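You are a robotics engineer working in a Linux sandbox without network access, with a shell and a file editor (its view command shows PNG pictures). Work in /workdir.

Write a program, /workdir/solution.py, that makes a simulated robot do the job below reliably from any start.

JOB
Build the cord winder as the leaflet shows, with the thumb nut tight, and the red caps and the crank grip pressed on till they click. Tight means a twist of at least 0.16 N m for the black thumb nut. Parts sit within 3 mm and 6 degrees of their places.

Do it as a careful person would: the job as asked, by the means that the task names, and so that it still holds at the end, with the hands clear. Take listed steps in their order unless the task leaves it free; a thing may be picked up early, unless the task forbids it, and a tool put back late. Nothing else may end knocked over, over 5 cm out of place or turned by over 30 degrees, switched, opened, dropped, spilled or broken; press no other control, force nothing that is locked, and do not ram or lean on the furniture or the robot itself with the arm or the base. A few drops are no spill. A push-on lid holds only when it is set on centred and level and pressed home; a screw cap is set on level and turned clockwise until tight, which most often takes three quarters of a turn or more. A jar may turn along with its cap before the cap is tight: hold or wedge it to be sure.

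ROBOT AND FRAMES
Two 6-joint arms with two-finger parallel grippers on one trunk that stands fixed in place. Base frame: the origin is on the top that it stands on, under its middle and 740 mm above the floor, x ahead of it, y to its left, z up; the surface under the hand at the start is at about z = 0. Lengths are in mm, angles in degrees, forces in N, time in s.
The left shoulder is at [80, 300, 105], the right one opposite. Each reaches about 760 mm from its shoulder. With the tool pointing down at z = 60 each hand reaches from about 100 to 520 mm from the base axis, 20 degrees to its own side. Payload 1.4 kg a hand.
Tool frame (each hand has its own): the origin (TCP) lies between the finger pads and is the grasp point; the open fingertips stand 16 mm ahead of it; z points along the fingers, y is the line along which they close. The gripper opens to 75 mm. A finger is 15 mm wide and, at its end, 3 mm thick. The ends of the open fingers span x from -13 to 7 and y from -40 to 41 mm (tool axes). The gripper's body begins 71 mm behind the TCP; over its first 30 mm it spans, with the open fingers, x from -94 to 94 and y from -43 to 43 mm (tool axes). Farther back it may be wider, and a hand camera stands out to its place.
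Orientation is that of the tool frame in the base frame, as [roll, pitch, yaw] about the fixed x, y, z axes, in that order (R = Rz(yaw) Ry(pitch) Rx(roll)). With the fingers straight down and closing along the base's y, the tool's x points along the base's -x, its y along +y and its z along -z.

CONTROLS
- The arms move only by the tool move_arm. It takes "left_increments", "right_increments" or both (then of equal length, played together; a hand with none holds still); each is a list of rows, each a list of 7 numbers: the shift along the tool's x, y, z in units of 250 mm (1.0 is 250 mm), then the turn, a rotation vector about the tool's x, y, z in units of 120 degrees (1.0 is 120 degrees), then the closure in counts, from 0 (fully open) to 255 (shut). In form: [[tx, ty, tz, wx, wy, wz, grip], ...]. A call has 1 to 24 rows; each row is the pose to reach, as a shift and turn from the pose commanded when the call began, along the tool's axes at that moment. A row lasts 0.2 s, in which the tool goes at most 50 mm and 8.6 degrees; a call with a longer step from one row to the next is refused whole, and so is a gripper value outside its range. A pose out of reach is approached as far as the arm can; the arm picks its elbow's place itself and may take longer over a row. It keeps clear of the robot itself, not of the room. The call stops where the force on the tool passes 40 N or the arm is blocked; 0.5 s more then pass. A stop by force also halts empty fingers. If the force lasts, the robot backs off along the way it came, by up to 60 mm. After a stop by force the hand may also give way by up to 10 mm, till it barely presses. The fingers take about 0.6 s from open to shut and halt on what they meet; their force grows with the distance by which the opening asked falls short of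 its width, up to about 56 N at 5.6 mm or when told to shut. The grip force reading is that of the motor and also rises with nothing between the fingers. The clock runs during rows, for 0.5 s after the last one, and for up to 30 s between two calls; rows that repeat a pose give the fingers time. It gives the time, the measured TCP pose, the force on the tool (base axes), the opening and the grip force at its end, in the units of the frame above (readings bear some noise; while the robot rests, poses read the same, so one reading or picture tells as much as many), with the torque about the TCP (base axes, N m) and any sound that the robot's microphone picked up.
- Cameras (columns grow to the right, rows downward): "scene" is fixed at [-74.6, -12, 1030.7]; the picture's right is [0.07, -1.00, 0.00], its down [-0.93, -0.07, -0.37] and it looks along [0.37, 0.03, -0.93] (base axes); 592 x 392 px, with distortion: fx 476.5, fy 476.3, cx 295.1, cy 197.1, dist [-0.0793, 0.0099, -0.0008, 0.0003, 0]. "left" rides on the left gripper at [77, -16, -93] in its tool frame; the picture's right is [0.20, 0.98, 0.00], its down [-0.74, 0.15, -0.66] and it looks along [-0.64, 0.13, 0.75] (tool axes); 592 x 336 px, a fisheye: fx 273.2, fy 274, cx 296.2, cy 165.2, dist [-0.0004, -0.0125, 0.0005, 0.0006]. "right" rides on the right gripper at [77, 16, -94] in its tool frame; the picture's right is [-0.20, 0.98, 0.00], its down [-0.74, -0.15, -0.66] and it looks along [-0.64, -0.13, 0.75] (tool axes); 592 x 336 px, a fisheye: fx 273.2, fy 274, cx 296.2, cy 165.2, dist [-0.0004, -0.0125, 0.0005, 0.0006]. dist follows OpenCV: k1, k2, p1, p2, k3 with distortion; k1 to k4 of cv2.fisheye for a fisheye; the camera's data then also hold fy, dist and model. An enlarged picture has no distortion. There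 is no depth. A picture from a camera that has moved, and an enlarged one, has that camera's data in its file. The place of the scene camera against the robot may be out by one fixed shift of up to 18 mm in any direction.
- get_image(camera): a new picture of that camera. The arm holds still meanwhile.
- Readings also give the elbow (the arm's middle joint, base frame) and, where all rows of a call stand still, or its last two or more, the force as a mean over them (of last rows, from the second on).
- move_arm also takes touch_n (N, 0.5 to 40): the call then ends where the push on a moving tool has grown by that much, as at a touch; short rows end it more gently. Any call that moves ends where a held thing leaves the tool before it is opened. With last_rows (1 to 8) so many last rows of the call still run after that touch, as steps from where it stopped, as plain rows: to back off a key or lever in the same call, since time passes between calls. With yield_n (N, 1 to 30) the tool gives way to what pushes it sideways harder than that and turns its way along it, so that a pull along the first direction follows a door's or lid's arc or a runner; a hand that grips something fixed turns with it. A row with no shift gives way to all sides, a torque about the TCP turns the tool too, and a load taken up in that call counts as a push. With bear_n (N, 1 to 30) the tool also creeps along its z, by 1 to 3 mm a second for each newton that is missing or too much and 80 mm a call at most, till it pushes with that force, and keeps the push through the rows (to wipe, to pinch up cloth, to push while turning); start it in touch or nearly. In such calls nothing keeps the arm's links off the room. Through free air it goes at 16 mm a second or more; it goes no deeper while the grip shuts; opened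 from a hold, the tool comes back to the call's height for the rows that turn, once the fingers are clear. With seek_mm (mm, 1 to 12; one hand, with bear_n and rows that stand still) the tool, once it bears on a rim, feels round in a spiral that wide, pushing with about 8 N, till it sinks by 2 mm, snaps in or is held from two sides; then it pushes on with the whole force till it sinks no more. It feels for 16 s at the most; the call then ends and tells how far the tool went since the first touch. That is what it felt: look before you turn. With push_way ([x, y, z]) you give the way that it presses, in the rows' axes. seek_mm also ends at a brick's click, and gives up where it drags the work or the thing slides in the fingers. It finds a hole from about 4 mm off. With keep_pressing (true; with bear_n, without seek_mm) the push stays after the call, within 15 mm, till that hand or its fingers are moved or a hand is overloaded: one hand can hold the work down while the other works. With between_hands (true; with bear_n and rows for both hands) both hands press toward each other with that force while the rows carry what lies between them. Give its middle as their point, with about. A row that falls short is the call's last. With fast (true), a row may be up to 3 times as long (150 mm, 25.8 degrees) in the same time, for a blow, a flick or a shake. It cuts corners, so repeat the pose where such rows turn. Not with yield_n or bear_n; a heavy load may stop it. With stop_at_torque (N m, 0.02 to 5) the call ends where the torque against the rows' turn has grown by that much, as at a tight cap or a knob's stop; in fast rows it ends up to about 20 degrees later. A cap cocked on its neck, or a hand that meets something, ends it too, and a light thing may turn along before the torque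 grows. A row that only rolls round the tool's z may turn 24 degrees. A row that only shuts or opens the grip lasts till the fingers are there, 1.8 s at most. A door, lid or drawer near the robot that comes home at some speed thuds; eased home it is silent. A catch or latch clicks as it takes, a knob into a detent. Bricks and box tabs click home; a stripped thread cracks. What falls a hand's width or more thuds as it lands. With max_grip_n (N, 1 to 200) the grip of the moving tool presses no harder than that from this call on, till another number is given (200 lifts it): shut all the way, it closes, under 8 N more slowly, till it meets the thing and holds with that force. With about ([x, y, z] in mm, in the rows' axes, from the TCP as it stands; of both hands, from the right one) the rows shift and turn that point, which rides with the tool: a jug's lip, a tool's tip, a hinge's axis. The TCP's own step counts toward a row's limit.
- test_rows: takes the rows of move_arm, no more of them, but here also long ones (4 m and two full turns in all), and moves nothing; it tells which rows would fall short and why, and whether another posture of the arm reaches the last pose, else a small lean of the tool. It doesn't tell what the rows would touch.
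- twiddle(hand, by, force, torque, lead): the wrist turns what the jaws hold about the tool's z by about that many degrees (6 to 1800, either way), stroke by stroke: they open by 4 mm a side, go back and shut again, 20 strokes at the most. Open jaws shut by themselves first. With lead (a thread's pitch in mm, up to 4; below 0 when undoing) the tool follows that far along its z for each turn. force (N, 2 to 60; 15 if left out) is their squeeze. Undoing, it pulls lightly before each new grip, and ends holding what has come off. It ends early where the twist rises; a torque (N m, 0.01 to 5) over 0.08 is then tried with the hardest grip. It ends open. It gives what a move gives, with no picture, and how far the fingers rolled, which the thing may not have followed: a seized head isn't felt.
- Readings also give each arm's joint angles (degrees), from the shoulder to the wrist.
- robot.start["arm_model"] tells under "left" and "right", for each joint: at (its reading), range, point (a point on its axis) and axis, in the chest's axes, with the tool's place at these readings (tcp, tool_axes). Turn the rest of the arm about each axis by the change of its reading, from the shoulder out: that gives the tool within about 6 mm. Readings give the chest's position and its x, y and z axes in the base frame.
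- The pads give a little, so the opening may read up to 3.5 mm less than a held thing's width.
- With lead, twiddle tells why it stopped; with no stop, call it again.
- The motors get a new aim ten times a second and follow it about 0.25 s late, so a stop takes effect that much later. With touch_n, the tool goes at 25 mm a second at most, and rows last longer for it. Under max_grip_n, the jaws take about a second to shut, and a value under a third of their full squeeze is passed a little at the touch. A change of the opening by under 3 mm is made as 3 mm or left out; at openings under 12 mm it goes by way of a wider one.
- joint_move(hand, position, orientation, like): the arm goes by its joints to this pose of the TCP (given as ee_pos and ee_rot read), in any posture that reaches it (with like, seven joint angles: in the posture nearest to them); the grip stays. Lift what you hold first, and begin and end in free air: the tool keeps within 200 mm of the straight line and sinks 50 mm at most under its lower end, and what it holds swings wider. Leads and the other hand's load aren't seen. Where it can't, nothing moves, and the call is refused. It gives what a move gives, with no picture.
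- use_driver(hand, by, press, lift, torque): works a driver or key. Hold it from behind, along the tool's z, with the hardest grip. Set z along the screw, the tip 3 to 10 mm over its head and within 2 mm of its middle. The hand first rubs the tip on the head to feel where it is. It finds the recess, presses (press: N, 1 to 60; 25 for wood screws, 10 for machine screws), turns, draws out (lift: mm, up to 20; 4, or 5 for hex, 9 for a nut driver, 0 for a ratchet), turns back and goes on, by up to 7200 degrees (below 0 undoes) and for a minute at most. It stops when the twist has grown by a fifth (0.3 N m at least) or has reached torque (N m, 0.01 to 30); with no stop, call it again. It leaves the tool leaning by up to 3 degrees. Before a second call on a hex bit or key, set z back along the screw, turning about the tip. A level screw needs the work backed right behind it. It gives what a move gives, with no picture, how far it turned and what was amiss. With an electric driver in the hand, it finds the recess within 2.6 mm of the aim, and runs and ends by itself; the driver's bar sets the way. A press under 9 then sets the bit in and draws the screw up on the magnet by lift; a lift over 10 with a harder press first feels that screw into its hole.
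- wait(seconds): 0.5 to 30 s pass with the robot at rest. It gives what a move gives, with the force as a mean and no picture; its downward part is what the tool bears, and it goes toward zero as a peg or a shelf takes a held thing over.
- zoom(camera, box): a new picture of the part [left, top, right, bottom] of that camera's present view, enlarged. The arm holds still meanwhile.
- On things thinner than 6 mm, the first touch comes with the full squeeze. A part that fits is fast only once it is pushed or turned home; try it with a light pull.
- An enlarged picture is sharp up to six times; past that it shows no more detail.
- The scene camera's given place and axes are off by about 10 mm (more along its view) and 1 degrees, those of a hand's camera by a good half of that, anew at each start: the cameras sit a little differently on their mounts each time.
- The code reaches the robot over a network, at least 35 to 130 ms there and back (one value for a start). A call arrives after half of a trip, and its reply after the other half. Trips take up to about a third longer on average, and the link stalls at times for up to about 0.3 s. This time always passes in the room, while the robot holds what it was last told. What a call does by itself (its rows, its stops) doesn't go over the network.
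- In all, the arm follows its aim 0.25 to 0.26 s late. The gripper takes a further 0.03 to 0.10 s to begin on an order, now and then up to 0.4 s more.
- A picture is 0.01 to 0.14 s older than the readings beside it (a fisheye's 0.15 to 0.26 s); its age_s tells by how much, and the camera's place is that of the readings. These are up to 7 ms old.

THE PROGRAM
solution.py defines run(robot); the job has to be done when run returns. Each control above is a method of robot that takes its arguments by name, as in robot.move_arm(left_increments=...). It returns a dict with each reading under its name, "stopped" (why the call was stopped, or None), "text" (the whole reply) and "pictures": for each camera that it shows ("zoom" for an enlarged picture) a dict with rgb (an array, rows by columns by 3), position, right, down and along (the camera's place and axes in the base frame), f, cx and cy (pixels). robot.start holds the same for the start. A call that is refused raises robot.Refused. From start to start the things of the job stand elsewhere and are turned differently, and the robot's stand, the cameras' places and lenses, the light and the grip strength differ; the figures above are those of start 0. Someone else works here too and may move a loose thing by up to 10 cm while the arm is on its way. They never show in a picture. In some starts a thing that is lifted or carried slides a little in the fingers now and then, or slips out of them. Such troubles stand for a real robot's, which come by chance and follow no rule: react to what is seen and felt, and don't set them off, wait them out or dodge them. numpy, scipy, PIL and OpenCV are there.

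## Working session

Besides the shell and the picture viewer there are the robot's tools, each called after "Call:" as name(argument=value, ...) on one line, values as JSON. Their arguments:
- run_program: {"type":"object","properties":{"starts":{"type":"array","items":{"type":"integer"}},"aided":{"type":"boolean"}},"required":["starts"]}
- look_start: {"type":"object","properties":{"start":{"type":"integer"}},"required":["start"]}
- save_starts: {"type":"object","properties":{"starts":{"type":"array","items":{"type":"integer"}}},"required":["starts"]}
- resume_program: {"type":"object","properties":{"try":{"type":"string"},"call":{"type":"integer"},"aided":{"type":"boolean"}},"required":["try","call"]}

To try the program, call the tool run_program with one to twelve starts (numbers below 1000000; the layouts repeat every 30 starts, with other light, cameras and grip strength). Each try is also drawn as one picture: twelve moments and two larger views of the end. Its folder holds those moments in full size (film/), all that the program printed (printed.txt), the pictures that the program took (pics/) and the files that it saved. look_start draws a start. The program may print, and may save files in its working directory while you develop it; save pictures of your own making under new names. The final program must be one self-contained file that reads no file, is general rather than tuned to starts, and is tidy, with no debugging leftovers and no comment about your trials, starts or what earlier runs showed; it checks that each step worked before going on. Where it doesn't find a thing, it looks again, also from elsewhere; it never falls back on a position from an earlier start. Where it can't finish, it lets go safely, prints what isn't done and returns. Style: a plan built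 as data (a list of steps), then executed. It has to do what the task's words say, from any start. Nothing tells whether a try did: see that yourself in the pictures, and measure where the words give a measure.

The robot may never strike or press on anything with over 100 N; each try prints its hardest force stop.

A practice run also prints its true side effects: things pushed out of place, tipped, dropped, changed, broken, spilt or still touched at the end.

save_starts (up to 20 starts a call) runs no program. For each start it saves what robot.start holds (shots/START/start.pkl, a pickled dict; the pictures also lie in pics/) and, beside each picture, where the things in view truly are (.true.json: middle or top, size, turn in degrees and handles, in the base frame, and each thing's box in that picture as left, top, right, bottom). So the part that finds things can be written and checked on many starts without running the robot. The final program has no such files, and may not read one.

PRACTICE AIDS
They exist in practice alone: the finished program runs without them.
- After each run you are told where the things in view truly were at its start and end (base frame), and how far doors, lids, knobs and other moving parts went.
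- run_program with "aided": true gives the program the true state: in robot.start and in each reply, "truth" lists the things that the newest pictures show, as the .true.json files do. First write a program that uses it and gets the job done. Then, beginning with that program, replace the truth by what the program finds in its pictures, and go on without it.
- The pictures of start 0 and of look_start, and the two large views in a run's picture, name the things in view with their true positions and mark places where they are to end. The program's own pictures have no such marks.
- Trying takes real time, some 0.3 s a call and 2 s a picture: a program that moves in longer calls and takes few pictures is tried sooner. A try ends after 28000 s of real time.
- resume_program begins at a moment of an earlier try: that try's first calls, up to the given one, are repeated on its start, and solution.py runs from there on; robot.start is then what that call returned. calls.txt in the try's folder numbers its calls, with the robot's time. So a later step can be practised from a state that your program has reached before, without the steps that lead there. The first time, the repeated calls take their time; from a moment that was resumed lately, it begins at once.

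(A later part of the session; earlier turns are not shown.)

```bash
cd /workdir && cat src/d_arm.py src/e_table.py
```

```text
# ------------------------------------------------------------------ one arm

# How far each joint trails its command while it slides (degrees).
JOINT_LAG = np.array([0.15, 0.45, 0.4, 0.3, 0.22, 0.2])
# The stiffness of each joint's servo (N m a radian).
JOINT_STIFFNESS = np.array([80, 80, 80, 11, 11, 11])
# How far a joint is sent back before a small move, so that it doesn't stick (degrees).
RUN_UP = 1.3
# How far the arm's calibration may go: its stand (shift, turn), joints 2 to 6, the hand (shift, turn)
# and the lean of its foot.
CALIBRATION_SPREAD = np.array([60, 60, 5, 20, 1, 1, 3, 3, 3, 1.5, 1.5, 2, 0.3, 0.3, 0.3, 0.4, 1.2])


class Trouble(Exception):
    """A step didn't work out; the text says what was seen or felt."""


class Arm:
    """Moves one arm in the working frame and takes pictures with its camera."""

    def __init__(self, robot, name):
        self.robot, self.name, self.side = robot, name, SIDES[name]
        self.reply, self.lens = robot.start, robot.start["pictures"][name]
        self.aim, self.rest = self.reading(), self.joints
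        self.bias, self.grip, self.heard = np.zeros(6), 0, ""
        camera = shift(*self.lens["position"])
        axes = np.array([self.lens[axis] for axis in ("right", "down", "along")]).T
        camera[:3, :3] = Rotation.from_matrix(axes).as_matrix()
        self.set_mount(inverse(self.aim) @ camera)
        self.grey = table_grey(self.lens["rgb"])
        self.set_calibration(np.zeros(len(CALIBRATION_SPREAD)))
        self.load = None

    def set_mount(self, mount):
        self.mount, self.solids = mount, PALM + camera_solids(mount)

    def set_calibration(self, values):
        self.calibration = values
        foot = np.array([60, 300 * self.side, 0])
        leaning = motion(np.radians([0, 0, 0, *values[15:], 0]), foot)
        self.stand = inverse(shift(*values[:3]) @ spin(2, values[3])) @ leaning
        self.foot = carry(self.stand, foot)[:2]
        self.offsets = np.r_[0, values[4:9]]
        self.hand = motion(np.r_[values[9:12], np.radians(values[12:15])], np.zeros(3))

    def correct(self, move, view):
        """Takes the arm, and the view that it has just taken, to be off by this move hereabouts."""
        self.stand = move @ self.stand
        view.camera, view.hand = move @ view.camera, [body.moved(move) for body in view.hand]

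    def reading(self):
        pose = shift(*self.reply[self.name + "_ee_pos"])
        pose[:3, :3] = Rotation.from_euler("xyz", self.reply[self.name + "_ee_rot"], degrees=True).as_matrix()
        return pose

    @property
    def joints(self):
        return solve_joints(self.side, self.reading())

    @property
    def opening(self):
        return self.reply[self.name + "_width"]

    @property
    def tool(self):
        return self.tool_at(self.joints)

    def tool_at(self, q):
        return self.stand @ links(self.side, q + self.offsets)[-1] @ self.hand

    def joints_for(self, tool):
        return solve_joints(self.side, inverse(self.stand) @ tool @ inverse(self.hand)) - self.offsets

    def bearing_to(self, point):
        """The direction in which the arm points when it reaches for the point."""
        return heading(point[:2] - self.foot)

    def reach_to(self, point):
        return np.linalg.norm(point[:2] - self.foot)

    def rows(self, poses):
        steps = [step_of(inverse(self.aim) @ pose, np.zeros(3)) for pose in poses]
        return {self.name + "_increments":
                [[*(step[:3] / 250).tolist(), *(np.degrees(step[3:]) / 120).tolist(), self.grip] for step in steps]}

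    def unfolded(self, joints):
        """Whether the arm keeps clear of itself at these joint angles, with some to spare."""
        poses = [links(self.side, q + [0, -1.5, 1.5, 0, 0, 0])[-1] for q in joints if q[2] > 122]
        return not poses or "fall short" not in self.robot.test_rows(**self.rows(poses))["text"]

    def command(self, path, **options):
        """Sends the joint angles of the path as rows. A stop on torque is told; any other is trouble."""
        poses = [links(self.side, q)[-1] for q in path]
        for first in range(0, len(poses), 24):
            self.reply = self.robot.move_arm(**self.rows(poses[first:first + 24]), **options)
            self.heard += str(self.reply.get("heard") or "")
            self.aim = poses[first:first + 24][-1]
            dbg('HEARD', self.reply["heard"]) if self.reply.get("heard") else None
            stopped = self.reply["stopped"] or ("out of reach" in self.reply["text"] and "out of reach")
            if stopped:
                dbg('STOPPED', stopped, self.opening, self.heard, self.tool[:3, 3], self.reply['text'] if 'reach' in stopped else '')
                self.aim, self.rest = self.reading(), self.joints
                if "torque grew" in stopped:
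                    return False
                raise Trouble(f"the {self.name} arm was stopped: {stopped}")
        return True

    def follow(self, waypoints, pace=30.0, free=True, **options):
        """Goes through joint waypoints by at most pace mm a row, making up for the joints' lag."""
        start = self.joints
        path, last = [], solve_joints(self.side, self.aim)
        for before, q in zip([start] + waypoints, waypoints):
            goal = q + self.bias + JOINT_LAG * np.clip((q - before) / 0.25, -1, 1)
            path += self.between(last, goal, pace)
            last = goal
        self.rest = waypoints[-1] + self.bias
        done = self.command(path + [last], **options)
        if done and free:
            moved = np.abs(waypoints[-1] - ([start] + waypoints)[-2]) > 0.8
            error = np.clip(waypoints[-1] - self.joints, -1.5, 1.5)
            self.bias = np.clip(self.bias + np.where(moved, 0.2, 0.05) * error, -0.7, 0.7)
        return done

    def relax(self):
        """Stops pushing: the aim comes back to where the arm is."""
        self.follow([self.joints], free=False)

    def nudge(self, turns):
        """Turns some joints by small angles while the others stay."""
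        self.rest = self.rest + turns
        goal = self.rest + JOINT_LAG * np.sign(turns)
        self.command([goal - RUN_UP * np.sign(turns)] * 3 + [goal] * 2)

    def plunge(self, point, depth):
        """Lowers a point that rides with the tool by a turn of the shoulder alone."""
        shoulder = np.eye(6)[1]
        start, self.rest = self.rest, self.rest - shoulder * depth / self.slopes(point)[2, 1]
        way = self.rest - start + shoulder * JOINT_LAG
        self.command([start + way * share for share in (0, 0.25, 0.45, 0.65, 0.85, 1, 1)])

    def push(self, point, force):
        """Sets the servos so that a point of the tool, which is in touch, pushes with this force (N)."""
        torques = force @ np.degrees(self.slopes(point)) / 1000
        goal = self.rest + np.degrees(torques / JOINT_STIFFNESS)
        self.command(self.between(solve_joints(self.side, self.aim), goal, 5.0) + [goal])

    def slopes(self, point):
        """How far a point that rides with the tool goes for a degree of each joint."""
        q, local = self.joints, carry(inverse(self.tool), point)
        return np.array([carry(self.tool_at(q + turn), local) - point for turn in np.eye(6)]).T

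    def between(self, first, last, pace):
        """Evenly spaced joint angles after first and up to last, no row longer than pace."""
        count = 1
        while True:
            path = [first + (last - first) * k / count for k in range(count + 1)]
            poses = [links(self.side, q)[-1] for q in path]
            steps = np.array([step_of(inverse(a) @ b, np.zeros(3)) for a, b in zip(poses, poses[1:])])
            longest = max(np.linalg.norm(steps[:, :3], axis=1).max() / pace,
                          np.degrees(np.linalg.norm(steps[:, 3:], axis=1).max()) / min(8.0, 2 + pace / 4))
            if longest <= 1:
                return path[1:]
            count = max(count + 1, int(count * longest))

    def line(self, goal, pace=10.0, free=True, **options):
        """Takes the tool straight to the goal."""
        start = self.tool
        step = step_of(goal @ inverse(start), start[:3, 3])
        count = int(max(np.linalg.norm(step[:3]) / 25, np.degrees(np.linalg.norm(step[3:])) / 8)) + 1
        waypoints = [self.joints_for(motion(step * k / count, start[:3, 3]) @ start) for k in range(1, count + 1)]
        if min(map(joint_room, waypoints)) < -3:
            raise Trouble(f"the {self.name} arm can't reach that far")
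        return self.follow(waypoints, pace, free, **options)

    def settle(self, goal, within, tries=4):
        """Goes to the goal and corrects till the tool is within so many mm of it."""
        for _ in range(tries):
            self.line(goal)
            if np.linalg.norm(self.tool[:3, 3] - goal[:3, 3]) < within:
                return

    def set_opening(self, opening, **options):
        self.grip = int(round(255 * (1 - np.clip(opening / FULL_OPENING, 0, 1))))
        self.command([solve_joints(self.side, self.aim)] * 2, **options)

    def grips(self, kind):
        return abs(self.opening + 1 - kind.width) < 3

    def pixels(self, points):
        """Where points of the working frame lie in the camera's plain picture."""
        local = carry(inverse(self.tool @ self.mount), np.atleast_2d(points))
        angle = np.minimum(np.arctan2(np.hypot(local[:, 0], local[:, 1]), local[:, 2]), 1.3)
        bent = angle * (1 + np.polyval([*self.lens["dist"][::-1], 0], angle ** 2))
        flat = unit(local[:, :2]) * bent[:, None]
        return flat * [self.lens["f"], self.lens["fy"]] + [self.lens["cx"], self.lens["cy"]]

    def view(self, box):
        """An enlarged picture of the box."""
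        reply = self.robot.zoom(camera=self.name, box=[float(edge) for edge in box])
        tool = self.tool
        hand = fingers(tool, self.opening) + [Body(PALM, tool)]
        return View(reply["pictures"]["zoom"], tool @ self.mount, hand, self.grey)

    def view_of(self, points, margin=8.0):
        """An enlarged picture that takes in the points, as far as the camera sees them."""
        size = np.array(self.lens["rgb"].shape[1::-1])
        pixels = np.clip(self.pixels(points), 0, size)
        low, high = pixels.min(0), pixels.max(0)
        half = np.clip((high - low).max() / 2 + margin, 45, size[1] / 2)
        middle = np.clip((low + high) / 2, half, size - half)
        return self.view(np.r_[middle - half, middle + half])

    def calibrate_camera(self):
        """Finds the camera's place on the hand from pictures of the fingers at two openings."""
        views = []
        for opening in (FULL_OPENING, FULL_OPENING / 2):
            self.set_opening(opening)
            views.append(self.view((150, 70, 440, 336)))
        self.grey = table_grey(views[0].image)
        for view in views:
            view.grey = self.grey
        tool, shots = self.tool, []
        for view in views:
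            to_last = views[-1].camera @ inverse(view.camera)
            view.camera = views[-1].camera
            shots.append((view, [body.moved(to_last) for body in view.hand[:2]], []))
        fit = Fit(shots, views[-1].camera[:3, 3], [8, 8, 8, 0.5, 0.5, 0.5], (60, 45, 30, 20, 14, 10, 7))
        if fit.quality < 0.5:
            raise Trouble(f"the {self.name} camera doesn't show the fingers where they should be")
        self.set_mount(inverse(fit.move @ tool) @ tool @ self.mount)
        return fit


# ------------------------------------------------------------------ what is on the table

class Part(Body):
    """A part of the kit; steps holds the steps of the plan that have been done with it."""

    def __init__(self, kind, pose):
        super().__init__(kind.solids, pose)
        self.kind, self.steps, self.merit = kind, [], 1.0

    @property
    def fitted(self):
        return bool(self.steps)

    @property
    def middle(self):
        return carry(self.pose, (0, 0, self.kind.height / 2))


def about_shaft(degrees):
    return motion([0, 0, 0, 0, 0, math.radians(degrees)], np.r_[SHAFT, 0])


class Table:
    """The things that are known to be there."""

    def __init__(self):
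        self.plate, self.leaflet, self.parts, self.hints = None, None, [], []

    def lose(self, part):
        """Forgets a part, but not where it was."""
        self.parts.remove(part)
        self.hints.append(part.pose[:3, 3])

    def missing(self):
        counts = [(kind, kind.count - sum(part.kind is kind for part in self.parts)) for kind in KINDS]
        return [(kind, count) for kind, count in counts if count > 0]

    def bodies(self, but=()):
        return [body for body in (self.plate, self.leaflet, *self.parts) if body and body not in but]

    def loose(self, kind):
        return [part for part in self.parts if part.kind is kind and not part.fitted]

    def fitted(self, kind):
        return [part for part in self.parts if part.kind is kind and part.fitted]

    def reel(self):
        """The fitted parts that turn together on the shaft."""
        return [part for kind in (ORANGE, PEG, YELLOW, GRIP) for part in self.fitted(kind)]

    def turn_reel(self, degrees):
        for part in self.reel():
            part.pose = about_shaft(degrees) @ part.pose

    def cloud(self, but=()):
        return np.vstack([np.empty((0, 3))] + [body.cloud() for body in self.bodies(but)])


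# ------------------------------------------------------------------ finding a way

TRAVEL_FLOOR, TRAVEL_ROOM = 68.0, 14.0


def hand_bodies(arm, tool, opening):
    return fingers(tool, opening) + fingers(tool, opening, WEBS) + [Body(arm.solids, tool)]


def clearance(arm, q, opening, cloud, load=None):
    """How near the hand at these joint angles, with a load (in the tool's frame), comes to the cloud."""
    tool = arm.tool_at(q)
    bodies = hand_bodies(arm, tool, opening) + ([load.moved(tool)] if load else [])
    bodies.append(Body([WRIST_MOTOR], arm.stand @ links(arm.side, q + arm.offsets)[3]))
    cloud = cloud[np.abs(cloud[:, :2] - tool[:2, 3]).max(1) < 230]
    room = FAR
    for body in bodies:
        lowest = min(carry(body.pose, solid.points)[:, 2].min() for solid in body.solids)
        points = carry(inverse(body.pose), cloud[cloud[:, 2] > lowest - FAR])
        room = min(room, *(solid.distance(points) for solid in body.solids))
    return room


def lowest_point(arm, q, opening, load=None):
    tool = arm.tool_at(q)
    return min(body.corners()[:, 2].min()
               for body in hand_bodies(arm, tool, opening) + ([load.moved(tool)] if load else []))


def leaning_out(arm, tool):
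    """Joint angles for the tool, leaned outward as far as the wrist's range makes it necessary."""
    bearing = math.radians(arm.bearing_to(tool[:3, 3]))
    axis = np.array([math.sin(bearing), -math.cos(bearing), 0])
    for extra in np.radians(np.arange(0, 50, 2)):
        q = arm.joints_for(motion(np.r_[0, 0, 0, axis * extra], tool[:3, 3]) @ tool)
        if joint_room(q) > 0:
            return q
    return None


def route(arm, goal, cloud):
    """Joint waypoints to the goal that keep clear of things: up, over and down, as low as will do."""
    start, end = arm.joints, arm.joints_for(goal)
    if joint_room(end) < -2:
        raise Trouble(f"the {arm.name} arm can't reach there")
    ends = [arm.tool, goal]
    rooms = [clearance(arm, q, arm.opening, cloud, arm.load) for q in (start, end)]
    rooms = [min(TRAVEL_ROOM, room - 3) if room > 0 else -FAR for room in rooms]

    def rise(tool, height):
        return [leaning_out(arm, shift(z=z - tool[2, 3]) @ tool)
                for z in np.linspace(tool[2, 3], height, int(max(height - tool[2, 3], 0) / 20 + 1.9))[1:]]

    def shortfall(q, wanted):
        return wanted - clearance(arm, q, arm.opening, cloud, arm.load)

    best = None
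    for height in np.arange(min(tool[2, 3] for tool in ends), 290, 20):
        up, down = rise(ends[0], height), rise(ends[1], height)
        if any(q is None for q in up + down):
            break
        first, last = ([start] + up)[-1], ([end] + down)[-1]
        over = [first] + arm.between(first, last, 15.0)
        faults = [shortfall(q, rooms[0]) for q in up] + [shortfall(q, rooms[1]) for q in down]
        for q in over:
            way = [np.linalg.norm(arm.tool_at(q)[:2, 3] - tool[:2, 3]) for tool in ends]
            wanted = min(TRAVEL_ROOM, *(max(room, 3) + 0.2 * far for room, far in zip(rooms, way)))
            faults.append(shortfall(q, wanted) + FAR * (shortfall(q, 0) > 0))
            if min(way) > 25:
                faults.append(TRAVEL_FLOOR - lowest_point(arm, q, arm.opening, arm.load))
        if best is None or max(faults) < best[0]:
            best = max(faults), up + ([end] + down)[::-1]
        if best[0] <= 0:
            break
    if best is None or best[0] > TRAVEL_ROOM - 5:
        raise Trouble(f"there is no free way for the {arm.name} arm")
    return best[1]


def travel(arm, table, goal):
    arm.set_calibration(arm.calibration)
    arm.follow(route(arm, goal, table.cloud()), pace=22.0 if arm.load else 38.0)


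def lookout(arm, point, swing, tilt, height):
    """A pose within reach, as near to the wanted one as can be, with the point in view below the fingertips."""
    changes = [(more, up) for more in range(-45, 31, 3) for up in range(-60, 31, 10) if height + up >= 120]
    for more, up in sorted(changes, key=lambda change: abs(change[0]) + abs(change[1]) / 2):
        tool = hand_pose((0, 0, height + up), arm.bearing_to(np.array(point)) + swing, tilt + more)
        camera = (tool @ arm.mount)[:3, 3]
        sight = tool[:3, :3] @ unit(np.array([-0.42, arm.side * 0.1, 1]))
        tool = shift(*(np.array(point) - camera - sight * (point[2] - camera[2]) / sight[2])) @ tool
        if sight[2] < -0.3 and joint_room(arm.joints_for(tool)) > 1 and arm.reach_to(tool[:3, 3]) > 165:
            return tool
    raise Trouble(f"the {arm.name} arm can't get a view of that place")


# ------------------------------------------------------------------ calibrating an arm on the plate

WIDE_BOX = (128, 0, 464, 336)
# Where to look for the plate (robot's frame, for the left arm), and the views of it that fix the
# arm's calibration: (swing, tilt, height).
PLATE_GUESSES = [(330, -30, 15), (330, 120, 15), (330, -170, 15), (220, 0, 15)]
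PLATE_VIEWS = [(0, 22, 185), (-35, 25, 185), (35, 25, 185), (0, 42, 175), (15, 30, 235), (-15, 12, 175)]


def spot_plate(view):
    """The plate's rough pose in a view that shows most of it, else None."""
    seen = view.cover(view.hand, 6) == 0
    evidence = (seen * (view.colour("plate") * (1 - view.colour("green")) - 0.4)).astype(np.float32)
    cells = np.stack(np.meshgrid(np.arange(-100, 101) * 4.0, np.arange(-100, 101) * 4.0, [18.0]), -1)[:, :, 0]
    best = (0.25, None)
    for yaw in range(-90, 90, 4):
        frame = shift(300) @ spin(2, yaw)
        pixels = view.project(carry(frame, cells))
        score = cv2.blur(sample(evidence, pixels) * view.shows(pixels), (33, 65), borderType=cv2.BORDER_CONSTANT)
        if score.max() > best[0]:
            row, column = np.unravel_index(score.argmax(), score.shape)
            best = score.max(), frame @ shift(*cells[row, column, :2])
    return best[1]


def fit_plate(view, pose, spread, colour_windows):
    fit = Fit([(view, [Body(PLATE, pose)], view.hand)], pose[:3, 3], spread, colour_windows)
    return fit, fit.move @ pose


def solve_arm(arm, sights):
    """Calibrates the arm so that the cameras' poses agree with the sights of the plate.

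    A sight holds joint angles, the camera's pose as seen from the plate and that pose's weight.
    """
    def misfit(values):
        arm.set_calibration(values)
        errors = [weight @ step_of(arm.tool_at(q) @ arm.mount @ inverse(camera), camera[:3, 3])
                  for q, camera, weight in sights]
        return np.r_[np.ravel(errors), (values - usual) / CALIBRATION_SPREAD]

    usual = np.r_[arm.calibration[:2], 0, arm.calibration[3], np.zeros(13)]
    arm.set_calibration(least_squares(misfit, arm.calibration, loss="soft_l1", max_nfev=30).x)


def sight_of(q, view, fit, pose):
    """What a fit of the plate tells about the camera that took the view."""
    lever = np.eye(6)
    lever[:3, 3:] = np.cross(view.camera[:3, 3] - pose[:3, 3], np.eye(3))
    lever = np.kron(np.eye(2), pose[:3, :3].T) @ lever
    doubt = lever @ np.linalg.inv(fit.information / 20 + 1e-6 * np.eye(6)) @ lever.T
    doubt += np.diag(np.r_[[0.8] * 3, np.radians([0.15] * 3)] ** 2)
    return q, inverse(pose) @ view.camera, np.linalg.inv(np.linalg.cholesky(doubt))


def find_plate(arm):
    """Ties the arm's frame to the plate with one view."""
    for x, y, z in PLATE_GUESSES:
        travel(arm, Table(), lookout(arm, (x, y * arm.side, z), 0, 35, 195))
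        view = arm.view(WIDE_BOX)
        pose = spot_plate(view)
        if pose is None:
            continue
        fits = [fit_plate(view, pose @ spin(2, turn), [25, 25, 20, 5, 5, 6], (40, 30, 22, 15, 10, 7, 5))
                for turn in (0, 180)]
        fit, pose = max(fits, key=lambda pair: pair[0].quality)
        if fit.quality > 0.45:
            sight = sight_of(arm.joints, view, fit, pose)
            arm.set_calibration(np.r_[pose[:2, 3], 0, heading(pose[:2, 0]), np.zeros(13)])
            solve_arm(arm, [sight])
            return [(arm.joints, view)], [sight]
    raise Trouble(f"the {arm.name} camera doesn't find the base plate")


def retaken(arm, q, view):
    """The view with its camera and hand where the arm's present calibration puts them."""
    move = arm.tool_at(q) @ arm.mount @ inverse(view.camera)
    view.camera, view.hand = move @ view.camera, [body.moved(move) for body in view.hand]
    return view


def calibrate_arm(arm, table):
    """Finds where the arm stands from the plate and how far its joints are off; gives the views."""
    shots, sights = find_plate(arm)
    table.plate = Body(PLATE, np.eye(4))
    for swing, tilt, height in PLATE_VIEWS:
        travel(arm, table, lookout(arm, (0, 0, 20), swing * arm.side, tilt, height))
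        view = arm.view_of(table.plate.corners(), 20)
        shots.append((arm.joints, view))
        fit, pose = fit_plate(view, np.eye(4), [10, 10, 10, 2, 2, 2], (30, 20, 14, 9, 6))
        if fit.quality > 0.45:
            sights.append(sight_of(arm.joints, view, fit, pose))
            solve_arm(arm, sights)
    for _ in range(2):
        fits = [(q, view, *fit_plate(retaken(arm, q, view), np.eye(4), [1, 1, 1, 0.2, 0.2, 0.2], (6,)))
                for q, view in shots]
        sights = [sight_of(*entry) for entry in fits if entry[2].quality > 0.5]
        if len(sights) < 4:
            raise Trouble(f"the {arm.name} arm's views of the plate don't agree")
        solve_arm(arm, sights)
    return [retaken(arm, q, view) for q, view in shots]
```

```bash
cd /workdir && cat src/f_survey.py src/g_grasp.py
```

```text
# ------------------------------------------------------------------ finding the leaflet and the parts

def find_leaflet(views, table):
    """The leaflet, from the places where its white margin is brighter than what lies around it."""
    half = LEAFLET_WIDTH / 2
    edge = np.array([(0, y, 0) for y in np.linspace(4 - half, half - 4, 14)]
                    + [(0, side * half, z) for side in (1, -1) for z in range(8, 80, 12)])
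    outward = np.where(edge[:, 2:] > 0, np.sign(edge) * [0, 1, 0], -UP)
    probes = carry(LEAFLET_LEAN, edge + outward * np.array([-4, 5, 16])[:, None, None])
    maps = [(view, np.log(view.image[..., 1] + 4), 1.0 - view.cover(view.hand + [table.plate], 3)) for view in views]

    def best_of(xs, ys, yaws):
        places = np.array([(x, y, yaw) for x in xs for y in ys for yaw in yaws])
        turned = {yaw: carry(spin(2, yaw), probes) for yaw in yaws}
        points = np.array([turned[yaw] + (x, y, 0) for x, y, yaw in places], np.float32)
        total, seen = 0.0, 1.0
        for view, brightness, free in maps:
            pixels = view.project(points)
            level = sample(brightness, pixels)
            weight = (sample(free, pixels) * view.shows(pixels)).min(1)
            total += weight * np.clip((level[:, 0] - level[:, 1:].max(1)) / 0.15, -0.3, 1)
            seen += weight
        scores = (total / seen).mean(1)
        return scores.max(), places[scores.argmax()]

    _, (x, y, yaw) = best_of(range(160, 340, 6), range(-220, 221, 8), range(-9, 10, 3))
    score, (x, y, yaw) = best_of(x + np.arange(-8, 9, 2), y + np.arange(-12, 13, 3), yaw + np.arange(-2, 3))
    dbg('leaflet', score, x, y, yaw)
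    return Body(LEAFLET, shift(x, y) @ spin(2, yaw)) if score > 0.25 else None


def turned_to_marks(view, kind, pose, others):
    """The pose, turned about its axis so that studs, holes and pin lie where the colour has gaps."""
    if not len(kind.marks):
        return pose
    poses = [pose @ spin(2, yaw) for yaw in range(0, 360, 2)]
    pixels = view.project(np.array([carry(pose, kind.marks) for pose in poses]))
    face = view.cover([Body(kind.solids[:1], pose @ np.diag([0.95, 0.95, 1, 1]))]) > view.cover(others, 6)
    gaps = cv2.GaussianBlur(np.where(face, 1 - view.colour(kind.colour), 0.1), (0, 0), 2 * view.scale(pose[:3, 3]))
    return poses[np.argmax((sample(gaps, pixels) * view.shows(pixels)).sum(1))]


def likeness(view, part, others):
    """How fully the part's colour fills its place in the view without spilling over its outline."""
    own, band = view.cover([part]), max(2, round(3 * view.scale(part.middle)))
    free = view.cover(others, 2) == 0
    inside, outside = free & (own > 0), free & (view.cover([part], band) > view.cover([part], 1))
    colour = view.colour(part.kind.colour)
    return colour[inside].sum() / (inside.sum() + 20) - colour[outside].sum() / (outside.sum() + 20)


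def fit_resting(view, part, others, reach):
    """The part where it rests according to the view, within reach of where it was thought to be."""
    others = view.near(part, others + view.hand, reach)
    pose = search(view, [part], others, part.middle, reach, True) @ part.pose
    part = Part(part.kind, turned_to_marks(view, part.kind, pose, others))
    turn = 0.01 if lean(part.pose) < 45 and not len(part.kind.marks) else 8
    scale = view.scale(part.middle)
    fit = Fit([(view, [part], others)], part.middle, [5, 5, 1, 0.01, 0.01, turn],
              narrowing(scale * max(3, part.kind.radius / 9)) + [4], narrowing(1.2 * scale) + [4, 3, 2.5])
    part = Part(part.kind, fit.move @ part.pose)
    part.merit = fit.quality * likeness(view, part, others)
    return part


TABLE_CELLS = np.stack(np.meshgrid(np.arange(-210.0, 330, 3), np.arange(-450.0, 540, 3), [0.0]), -1)[:, :, 0]
FAIR_MERIT = 0.22


def find_parts(views, kind, known, count):
    """Up to count parts of the kind that the views show beside the known bodies."""
    cells = TABLE_CELLS + UP * kind.solids[0].centre[2]
    pixels = [view.project(cells) for view in views]
    weights = [view.shows(at) * view.scale(cells) for view, at in zip(views, pixels)]
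    colours = [sample(view.colour(kind.colour), at) for view, at in zip(views, pixels)]

    def mask(bodies):
        for view, at, weight in zip(views, pixels, weights):
            weight *= 1 - sample(view.cover(bodies or view.hand, 4), at)

    mask(None)
    mask(known)
    found, untried, size = [], np.ones(cells.shape[:2]), int(kind.radius / 2)
    for _ in range(count + 7):
        votes = sum(weight * colour for weight, colour in zip(weights, colours)) / (sum(weights) + 0.8)
        votes = (cv2.blur(votes, (size, size)) - cv2.blur(votes, (3 * size, 3 * size))) * untried
        cell = np.unravel_index(votes.argmax(), votes.shape)
        if votes[cell] < 0.12 or len(found) == count:
            break
        guess = Part(kind, shift(*cells[cell][:2]))
        best = sorted(views, key=lambda view: -view.clarity(guess, known + found))[:3]
        part = max((fit_resting(view, guess, known + found, 25) for view in best), key=lambda part: part.merit)
        dbg(kind.name, round(votes[cell], 2), cells[cell], part.pose[:2, 3], round(part.merit, 2))
        untried *= np.linalg.norm(cells - cells[cell], axis=2) > kind.radius
        if part.merit > FAIR_MERIT:
            found.append(part)
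            mask([part])
    return found


# Places to look at for loose parts (for the left arm): x, y and the hand's tilt.
LOOKOUTS = [(130, 120, 30), (150, 240, 25), (130, 370, 20), (-70, 320, 5)]
MIRROR_Y = 60.0


def park(arm, table):
    goal = shift(*arm.foot) @ spin(2, 25 * arm.side) @ hand_pose((215, 0, 175), 0, 10)
    if np.linalg.norm(arm.tool[:3, 3] - goal[:3, 3]) > 25:
        travel(arm, table, goal)


def make_room(arms, table, arm):
    for other in arms:
        if other is not arm:
            park(other, table)


def lookouts(arm):
    return [(np.array([x, y if arm.side > 0 else MIRROR_Y - y, 0]), tilt) for x, y, tilt in LOOKOUTS]


def look_around(arm, table):
    views = []
    for point, tilt in lookouts(arm):
        travel(arm, table, lookout(arm, point, 0, tilt, 180))
        views.append(arm.view(WIDE_BOX))
    park(arm, table)
    return views


def find_missing(arms, table):
    """Looks for the parts whose place isn't known: where they were last, then all over the table."""
    looks = [(min(arms, key=lambda arm: arm.reach_to(point)), point, swing, 25)
             for swing in (0, 35, -35) for point in table.hints]
    near_first = sorted(arms, key=lambda arm: sum(arm.reach_to(point) for point in table.hints))
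    looks += [(arm, point, swing, tilt) for swing in (0, 30) for arm in near_first for point, tilt in lookouts(arm)]
    views = []
    for arm, point, swing, tilt in looks:
        if not table.missing():
            table.hints = []
            return
        try:
            make_room(arms, table, arm)
            travel(arm, table, lookout(arm, point, swing, tilt, 180))
        except Trouble:
            continue
        arm.set_opening(0)
        views = views[-2:] + [arm.view(WIDE_BOX)]
        for kind, count in table.missing():
            table.parts += find_parts(views, kind, table.bodies(), count)


def survey(arms, table):
    for arm in arms:
        travel(arm, table, hand_pose((300, 380 * arm.side, 150), 25 * arm.side, 8))
        arm.calibrate_camera()
    views = []
    for arm in arms:
        arm.set_opening(0)
        views += calibrate_arm(arm, table) + look_around(arm, table)
        dbg(arm.name, arm.calibration)
    table.leaflet = find_leaflet(views, table)
    for kind in KINDS:
        table.parts += find_parts(views, kind, table.bodies(), kind.count)
    find_missing(arms, table)


# ------------------------------------------------------------------ choosing a grasp

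PINCH, FINGERTIP = 11.0, 16.0
HOVER, ABOVE, GAP = 50.0, 22.0, 6.0
PICK_PLAY, RELEASE_PLAY = 13.0, 8.0
# The hand's tilt and its swing from the arm's own direction that are liked best at each new attempt.
MANNERS = [(20, 0), (27, 20), (20, -20), (14, 0), (27, -30), (20, 30), (20, 0)]
TILTS, BACKWARD_TILTS = (7, 14, 20, 27, 34, 41), (0, -7, -14, -21)


class Step:
    """One thing to be done with a part at a post, which stands at a place on the plate or on a carrier.

    gates: the heights at which the part may catch on its way down, the first being the post's end,
    each with how well the part has to be centred there; seat: the height of its foot at the end.
    """

    def __init__(self, name, action, kind, carrier, at, gates, seat):
        self.name, self.action, self.kind, self.carrier = name, action, kind, carrier
        self.at, self.gates, self.top, self.seat = at, gates, gates[0][0], seat

    def pose(self, table, height):
        """The pose of the part with its foot at this height on the post."""
        return (table.fitted(self.carrier)[0].pose if self.carrier else np.eye(4)) @ shift(*self.at, height)


def grasp_pose(foot, kind, bearing, tilt):
    """The tool as it holds an upright part whose foot is at the given point."""
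    corner = (FINGERTIP - PINCH) * math.cos(math.radians(tilt)) + 6 * abs(math.sin(math.radians(tilt)))
    return hand_pose(foot + UP * (kind.tips + corner), bearing, tilt) @ shift(z=-PINCH)


def ease(arm, tools, opening, cloud):
    """How comfortably the hand takes these poses: 0 with room to spare, -99 not at all."""
    joints = [arm.joints_for(tool) for tool in tools]
    room, reaches = min(map(joint_room, joints)), [arm.reach_to(tool[:3, 3]) for tool in tools]
    if room < 1.5 or min(reaches) < 120:
        return -99.0
    cloud = cloud[cloud[:, 2] > min(lowest_point(arm, q, opening) for q in joints) - 1]
    free = min(clearance(arm, q, opening, cloud) for q in joints)
    if free < 1.5 or not arm.unfolded(joints):
        return -99.0
    return 1.5 * min(free - 8, 0) + 0.5 * min(room - 6, 0) + 0.06 * min(500 - max(reaches), 0)


def sight_room(camera, point, cloud):
    """How far the line of sight to the point passes from the things that rise above it."""
    cloud = cloud[(cloud[:, 2] > point[2] + 2) & (np.linalg.norm(cloud - point, axis=1) < 150)] - point
    way = unit(camera - point)
    return np.linalg.norm(cloud - np.outer(np.maximum(cloud @ way, 0), way), axis=1).min(initial=FAR)


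def best_bearing(liked, rate, bearings=None):
    """The best rating and its bearing; the farther from the liked one, the worse."""
    best = (-99.0, liked)
    for bearing in sorted(liked + np.arange(-100, 101, 10) if bearings is None else bearings,
                          key=lambda bearing: abs(wrap(bearing - liked))):
        cost = (wrap(bearing - liked) / 45) ** 2
        if -cost > best[0]:
            best = max(best, (rate(bearing) - cost, bearing))
    return best


def lowest_hold(step):
    """The height down to which the hand can take the part before the post's end meets its palm."""
    return max(step.seat, step.top - step.kind.tips - 66)


def wanted_yaw(table, kind):
    """The turn of a disc in its place: the crank toward the robot, the holes over the pegs."""
    return wrap(heading(table.fitted(ORANGE)[0].pose[:2, 0]), 60) if kind is YELLOW else 0.0


class Grasp:
    """How one arm takes a part and, for a step, brings it to its post: a tilt, and a bearing at each end."""

    def __init__(self, arm, table, part, step, tilt, swing):
        self.arm, self.part, self.tilt, self.cloud = arm, part, tilt, table.cloud([part])
        self.rating, self.pick_bearing = best_bearing(arm.bearing_to(part.middle) + swing, self.rate_pick)
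        if step and self.rating > -99:
            turn = wanted_yaw(table, part.kind) - heading(part.pose[:2, 0])
            bearings = self.pick_bearing + turn + np.arange(0, 360, 60) if len(part.kind.marks) else None
            rating, self.place_bearing = best_bearing(
                arm.bearing_to(step.pose(table, 0)[:3, 3]) + swing,
                lambda bearing: self.rate_place(table, step, bearing, turn), bearings)
            self.rating += rating

    def rate_pick(self, bearing):
        tool = grasp_pose(self.part.pose[:3, 3], self.part.kind, bearing, self.tilt)
        tools = [tool @ shift(z=-back) for back in (0, HOVER / 2, HOVER)] + [shift(z=30) @ tool]
        return ease(self.arm, tools, self.part.kind.width + PICK_PLAY, self.cloud)

    def rate_place(self, table, step, bearing, turn):
        tools = [grasp_pose(step.pose(table, height)[:3, 3], step.kind, bearing, self.tilt)
                 for height in (lowest_hold(step), step.top + ABOVE)]
        room = sight_room((tools[1] @ self.arm.mount)[:3, 3], step.pose(table, step.top)[:3, 3], self.cloud)
        askew = step.kind is YELLOW and abs(wrap(bearing - self.pick_bearing - turn)) > 1
        return ease(self.arm, tools, step.kind.width + RELEASE_PLAY, self.cloud) + 0.2 * min(room - 25, 0) - 1.2 * askew


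def choose_grasp(arms, table, parts, step, attempt):
    """The easiest way to take one of the parts, for the step or just to set it aside; None if there is none."""
    options = sorted(((arm, part) for part in parts for arm in arms),
                     key=lambda option: option[0].reach_to(option[1].middle))
    (liked, swing), best = MANNERS[attempt], None
    for arm, part in options:
        for tilt in sorted(TILTS if step else TILTS + BACKWARD_TILTS, key=lambda tilt: abs(tilt - liked - 2)):
            grasp = Grasp(arm, table, part, step, tilt, swing)
            grasp.rating -= ((tilt - liked) / 12) ** 2
            if best is None or grasp.rating > best.rating:
                best = grasp
            if best.rating > -2.5:
                return best
    return best if best and best.rating > -45 else None
```

```bash
cd /workdir && sed -n 1,290p src/h_work.py
```

```text
# ------------------------------------------------------------------ taking a part and putting it down

# How far from the shaft a part has to stand for a hand to get at it once the reel is there.
REEL_SPACE = 130.0


def padded(body, margin):
    corners = body.corners()
    return np.vstack([corners + way * margin for way in np.vstack([np.eye(3), -np.eye(3)])])


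def fine_fit(view, part, others, spread, reach, axes=np.eye(4)):
    """The fit of a part that is known to within reach; its colour helps if that is far."""
    others = view.near(part, others + view.hand)
    windows = narrowing(reach * view.scale(part.corners()).max())
    by_colour = windows if reach > 1.5 and part.kind.colour not in ("white", "black") else []
    return Fit([(view, [part], others)], part.middle, spread, by_colour,
               windows[len(by_colour):] + [5, 4, 3, 2.5, 2, 2], axes, SLACK)


def locate(view, table, part, reach):
    """The pose of a loose part as the view shows it; the part is given up as lost if it doesn't."""
    others = table.bodies([part])
    seen = fit_resting(view, part, others, reach)
    fit = fine_fit(view, seen, others, [3, 3, 0.7, 0.3, 0.3, 3 if len(part.kind.marks) else 0.01], 1)
    dbg('sight', part.kind.name, (fit.move @ seen.pose - part.pose)[:3, 3], 'merit %.2f q %.2f' % (seen.merit, fit.quality))
    if seen.merit < FAIR_MERIT and fit.quality < 0.45:
        table.lose(part)
        raise Trouble(f"a {part.kind.name} isn't where it was")
    return fit.move @ seen.pose


def sight_loose(view, table, part, reach):
    """Brings a loose part's pose up to date; gives its foot as the arm sees it."""
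    pose = locate(view, table, part, reach)
    moved = np.linalg.norm(pose[:2, 3] - part.pose[:2, 3])
    part.pose = shift(*pose[:2, 3], part.pose[2, 3]) @ spin(2, heading(pose[:2, 0]))
    if moved > 10:
        raise Trouble(f"the {part.kind.name} has been moved")
    return pose[:3, 3]


def check_neighbours(view, table, part):
    """Makes sure that the loose parts which the view shows around this one are still there."""
    for other in table.parts:
        near = np.linalg.norm(other.middle - part.middle) < 130 and other is not part
        if near and not other.fitted and view.clarity(other, table.bodies([other])) > 1.4:
            locate(view, table, other, 12)


def centred(pose):
    """The nearest pose in the hand that the two flat pads allow: the axis midway between them."""
    turn = aligning(pose[:3, 2], unit(pose[:3, 2] * [1, 0, 1]))
    return motion(np.r_[0, -pose[1, 3], 0, turn], pose[:3, 3]) @ pose


FRESH = [0.8, 0.2, 1.2, 0.2, 0.5, 0.2]
LATER = [0.05, 0.05, 1, 0.03, 0.03, 0.03]


def sight_held(arm, table, view, fresh=False):
    """Brings the pose of the part in the hand up to date.

    One look at a fresh hold fixes it; later looks only follow a slide, unless they show more than that.
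    """
    load, tool, others = arm.load, arm.tool, table.bodies()
    if not arm.grips(load.kind):
        raise Trouble(f"the {load.kind.name} is no longer in the {arm.name} hand")
    start = tool @ (centred(load.pose) if fresh else load.pose)
    spread, axes = (FRESH, tool) if fresh else (LATER, np.eye(4))
    guesses = [(0, spread, 0.5, axes), (0, spread, 1.5, axes), (0, spread, 3, axes)]
    guesses += [(drop, [4, 0.3, 6, 0.4, 10, 0.4], 4, tool) for drop in (0, 4, 8, 13)]
    best = -1.0, start
    for drop, *search_range in guesses:
        part = Part(load.kind, tool @ centred(inverse(tool) @ shift(z=-drop) @ start) if drop else start)
        fit = fine_fit(view, part, others, *search_range)
        if fit.quality > best[0] + (0.03 if search_range[0] is spread else 0.15):
            best = fit.quality, fit.move @ part.pose
            dbg('   slid?', drop, search_range[1], 'q %.2f' % fit.quality) if search_range[1] > 3 else None
        if best[0] > 0.7:
            break
    dbg('held', 'q %.2f' % best[0], 'change', _step(inverse(tool) @ best[1] @ inverse(load.pose), load.pose[:3, 3]), 'at', (inverse(tool) @ best[1])[:3, 3], 'lean %.1f' % lean(best[1]), 'w', arm.opening)
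    if best[0] < 0.3:
        raise Trouble(f"the {load.kind.name} can't be made out in the {arm.name} hand")
    load.pose = inverse(tool) @ best[1]


def pick(grasp, table):
    arm, part, kind = grasp.arm, grasp.part, grasp.part.kind

    def tool_for(foot, back):
        return grasp_pose(foot, kind, grasp.pick_bearing, grasp.tilt) @ shift(z=-back)

    travel(arm, table, tool_for(part.pose[:3, 3], HOVER))
    arm.set_opening(kind.width + PICK_PLAY, max_grip_n=200)
    view = arm.view(WIDE_BOX)
    foot = sight_loose(view, table, part, 20)
    check_neighbours(view, table, part)
    arm.line(tool_for(foot, 16))
    foot = sight_loose(arm.view_of(padded(part, 5)), table, part, 5)
    arm.settle(tool_for(foot, 0), 1.8, 3)
    arm.set_opening(0)
    dbg('closed', arm.opening, arm.tool[:3, 3] - tool_for(foot, 0)[:3, 3])
    if not arm.grips(kind):
        arm.set_opening(kind.width + PICK_PLAY)
        table.lose(part)
        raise Trouble(f"the {arm.name} hand didn't get hold of the {kind.name}")
    table.parts.remove(part)
    arm.load = Part(kind, inverse(arm.tool) @ shift(z=foot[2] - part.pose[2, 3]) @ part.pose)
    arm.line(shift(z=25) @ arm.tool)
    sight_held(arm, table, arm.view_of(padded(arm.load.moved(arm.tool), 6)), True)


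def upright_tool(load, foot, bearing):
    """The tool, facing along the bearing, with which the load is upright with its foot at that point."""
    tool = hand_pose((0, 0, 0), bearing, 0)
    held = tool @ load.pose
    return motion(np.r_[foot - held[:3, 3], aligning(held[:3, 2], UP)], held[:3, 3]) @ tool


def put_down(arm, table):
    """Stands the part in the hand on a free place of the table."""
    load, cloud = arm.load, table.cloud()
    opening = load.kind.width + PICK_PLAY
    places = np.array([(x, y, 0.0) for x in range(-100, 200, 15) for y in range(-310, 390, 15)
                       if math.dist((x, y), SHAFT) > REEL_SPACE + 15])
    room = cKDTree(cloud[:, :2]).query(places[:, :2])[0] - load.kind.radius
    merits = np.minimum(room, 60) - 0.2 * np.abs(np.linalg.norm(places[:, :2] - arm.foot, axis=1) - 330)
    for foot in places[np.argsort(-merits)][:40]:
        rating, bearing = best_bearing(arm.bearing_to(foot), lambda bearing: ease(
            arm, [upright_tool(load, foot + UP * z, bearing) for z in (0, 30)], opening, cloud))
        if rating > -8:
            break
    else:
        raise Trouble(f"there is no free place for the {load.kind.name}")
    travel(arm, table, upright_tool(load, foot + UP * 25, bearing))
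    arm.line(upright_tool(load, foot - UP * 3, bearing), pace=4, free=False)
    arm.relax()
    pose, arm.load = arm.tool @ load.pose, None
    dbg('put down', load.kind.name, pose[:3, 3], 'lean %.1f' % lean(pose))
    table.parts.append(Part(load.kind, shift(*pose[:2, 3]) @ spin(2, heading(pose[:2, 0]))))
    arm.set_opening(opening)
    arm.line(shift(z=15) @ arm.tool @ shift(z=-20))


def set_aside(arms, table, parts, attempt):
    """Moves one of the parts to a place where it is easy to take."""
    grasp = choose_grasp(arms, table, parts, None, attempt)
    if not grasp:
        raise Trouble(f"no hand can take the {parts[0].kind.name}")
    dbg('ASIDE', grasp.part.kind.name, grasp.arm.name, grasp.part.pose[:2, 3], 'tilt', grasp.tilt, 'rating %.1f' % grasp.rating)
    make_room(arms, table, grasp.arm)
    pick(grasp, table)
    put_down(grasp.arm, table)


def from_shaft(part):
    return math.dist(part.pose[:2, 3], SHAFT)


def candidates(table, step):
    """The parts to choose from: one that hangs on the post already, else one that crowds the shaft, else all."""
    parts = table.loose(step.kind)
    if not parts:
        raise Trouble(f"no {step.kind.name} is to be found")
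    hanging = [part for part in parts if math.dist(part.pose[:2, 3], step.pose(table, 0)[:2, 3]) < 5]
    return hanging or [part for part in parts if from_shaft(part) < REEL_SPACE] or parts


# ------------------------------------------------------------------ putting a part on its post

def rough_turn(view, reel, others):
    """By how many degrees the reel has turned, going by where its colours lie in the view."""
    corners = view.project(np.vstack([part.corners() for part in reel]))
    low, high = np.maximum(corners.min(0), 0), np.minimum(corners.max(0), view.size)
    pitch = 1.4 * view.scale(reel[-1].middle)
    pixels = np.stack(np.meshgrid(*[np.arange(a, b, pitch) for a, b in zip(low, high)]), -1).reshape(-1, 2)
    before = view.cast(others, pixels)[0]
    levels = {part.kind.colour: sample(view.colour(part.kind.colour), pixels) for part in reel}
    rest = 1 - np.max(list(levels.values()), axis=0)
    table = np.array([levels.get(solid.colour, rest) for part in reel for solid in part.solids] + [rest])

    def agreement(turn):
        reach, owner = view.cast([part.moved(about_shaft(turn)) for part in reel], pixels)
        return table[np.where(reach < before, owner, -1), np.arange(len(pixels))].sum() - 0.4 * abs(turn)

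    rough = max(range(-28, 29, 4), key=agreement)
    return max(range(rough - 2, rough + 3), key=agreement)


WIDE = [2, 2, 1, 0.4, 0.4, 0.4]
NARROW = [0.5, 0.5, 0.15, 0.15, 0.15, 0.15]


def sight_fixture(arm, table, step, view, reach):
    """Ties the arm's frame to the winder, where the view shows it well, and notes how the reel is turned."""
    reel, end = table.reel(), step.pose(table, step.top)[:3, 3]
    windows = narrowing(reach * view.scale(end))
    rounds = windows, windows[-2:] + [5, 4, 3, 2.5, 2, 2]
    frame = [table.plate] + [part for part in table.parts if part.fitted and part not in reel]
    pieces = [Body([solid], part.pose) for part in reel for solid in part.solids]
    still = [piece for piece in pieces if np.linalg.norm(piece.corners().mean(0)[:2] - SHAFT) < 5]

    def others(but):
        return view.hand + ([arm.load.moved(arm.tool)] if arm.load else []) + table.bodies(but + [table.leaflet])

    fit = Fit([(view, frame + still, others(frame + reel) + [piece for piece in pieces if piece not in still])],
              end, WIDE if reach > 2 else NARROW, *rounds, slack=SLACK)
    dbg('fixture', 'q %.2f n %d' % (fit.quality, fit.count), _step(fit.move, end))
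    if fit.quality < 0.4 or fit.count < 40:
        return
    arm.correct(inverse(fit.move), view)
    if reel:
        rough = rough_turn(view, reel, others(reel))
        table.turn_reel(rough)
        axis, play = np.r_[SHAFT, end[2]], 0.4 if step.carrier else 0.01
        fit = Fit([(view, reel, others(reel))], axis, [play, play, play / 4, play, play, 1.5], *rounds, slack=SLACK)
        turn = math.degrees(step_of(fit.move, axis)[5])
        dbg('   reel q %.2f' % fit.quality, _step(fit.move, axis), 'rough', rough)
        table.turn_reel(turn)
        arm.correct(about_shaft(turn) @ inverse(fit.move), view)


def sight_on_post(arm, table, step, part):
    """Finds at what height the part is on its post; it is given up as lost if no look shows it there."""
    for swing in (None, 25, -25):
        if swing:
            travel(arm, table, lookout(arm, part.middle, swing, 25, 215))
        yaw = heading((inverse(step.pose(table, 0)) @ part.pose)[:2, 0])
        view = arm.view(WIDE_BOX) if swing else arm.view_of(padded(part, 25))
        sight_fixture(arm, table, step, view, 3 if swing else 2)
        best, known = (0.35, None), carry(inverse(step.pose(table, 0)), part.pose[:3, 3])[2]
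        for height in [known, *np.arange(step.seat, step.top + 2, 4)]:
            guess = Part(part.kind, step.pose(table, height) @ spin(2, yaw))
            fit = fine_fit(view, guess, table.bodies([part]), [0.5, 0.5, 3, 1, 1, 2], 2.5)
            if fit.quality > best[0] + 0.03:
                best = fit.quality, height + step_of(fit.move, guess.middle)[2]
            if best[0] > 0.65:
                break
        dbg('SEATED', step.name, 'q %.2f' % best[0], None if best[1] is None else '%+.1f' % (best[1] - step.seat))
        if best[1] is not None:
            part.pose = step.pose(table, best[1]) @ spin(2, yaw)
            return best[1]
    table.lose(part)
    raise Trouble(f"the {part.kind.name} isn't on its post")


class Fitting:
    """Takes a part and brings it onto its post."""

    def __init__(self, arms, table, step, attempt):
        grasp = choose_grasp(arms, table, candidates(table, step), step, attempt)
        if not grasp:
            set_aside(arms, table, candidates(table, step), attempt)
            raise Trouble(f"a {step.kind.name} had to be moved to get a good hold of it")
        dbg('STEP', step.name, grasp.arm.name, grasp.part.pose[:2, 3], 'tilt', grasp.tilt, 'bearings %.0f %.0f' % (grasp.pick_bearing, wrap(grasp.place_bearing)), 'rating %.1f' % grasp.rating)
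        self.arm, self.bearing, self.table, self.step = grasp.arm, grasp.place_bearing, table, step
        make_room(arms, table, self.arm)
        pick(grasp, table)
        travel(self.arm, table, self.tool_for(step.top + ABOVE))
        view = self.arm.view(WIDE_BOX)
        sight_held(self.arm, table, view)
        sight_fixture(self.arm, table, step, view, 3)
        self.arm.heard = ""

    @property
    def foot(self):
        return carry(self.arm.tool, self.arm.load.pose[:3, 3])

    @property
    def height(self):
        return self.foot[2] - self.step.pose(self.table, 0)[2, 3]

    @property
    def clicked(self):
        return "snap" in self.arm.heard or "click" in self.arm.heard

    def tool_for(self, height):
        """The tool, near the planned bearing, with which the part is upright at this height."""
        load, foot = self.arm.load, self.step.pose(self.table, height)[:3, 3]
        tool = upright_tool(load, foot, self.bearing)
        if not len(load.kind.marks):
            return tool
        askew = wrap(heading((tool @ load.pose)[:2, 0]) - wanted_yaw(self.table, load.kind), 60)
        return upright_tool(load, foot, self.bearing - askew)

    def look(self):
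        arm, end = self.arm, self.step.pose(self.table, self.step.top)
```

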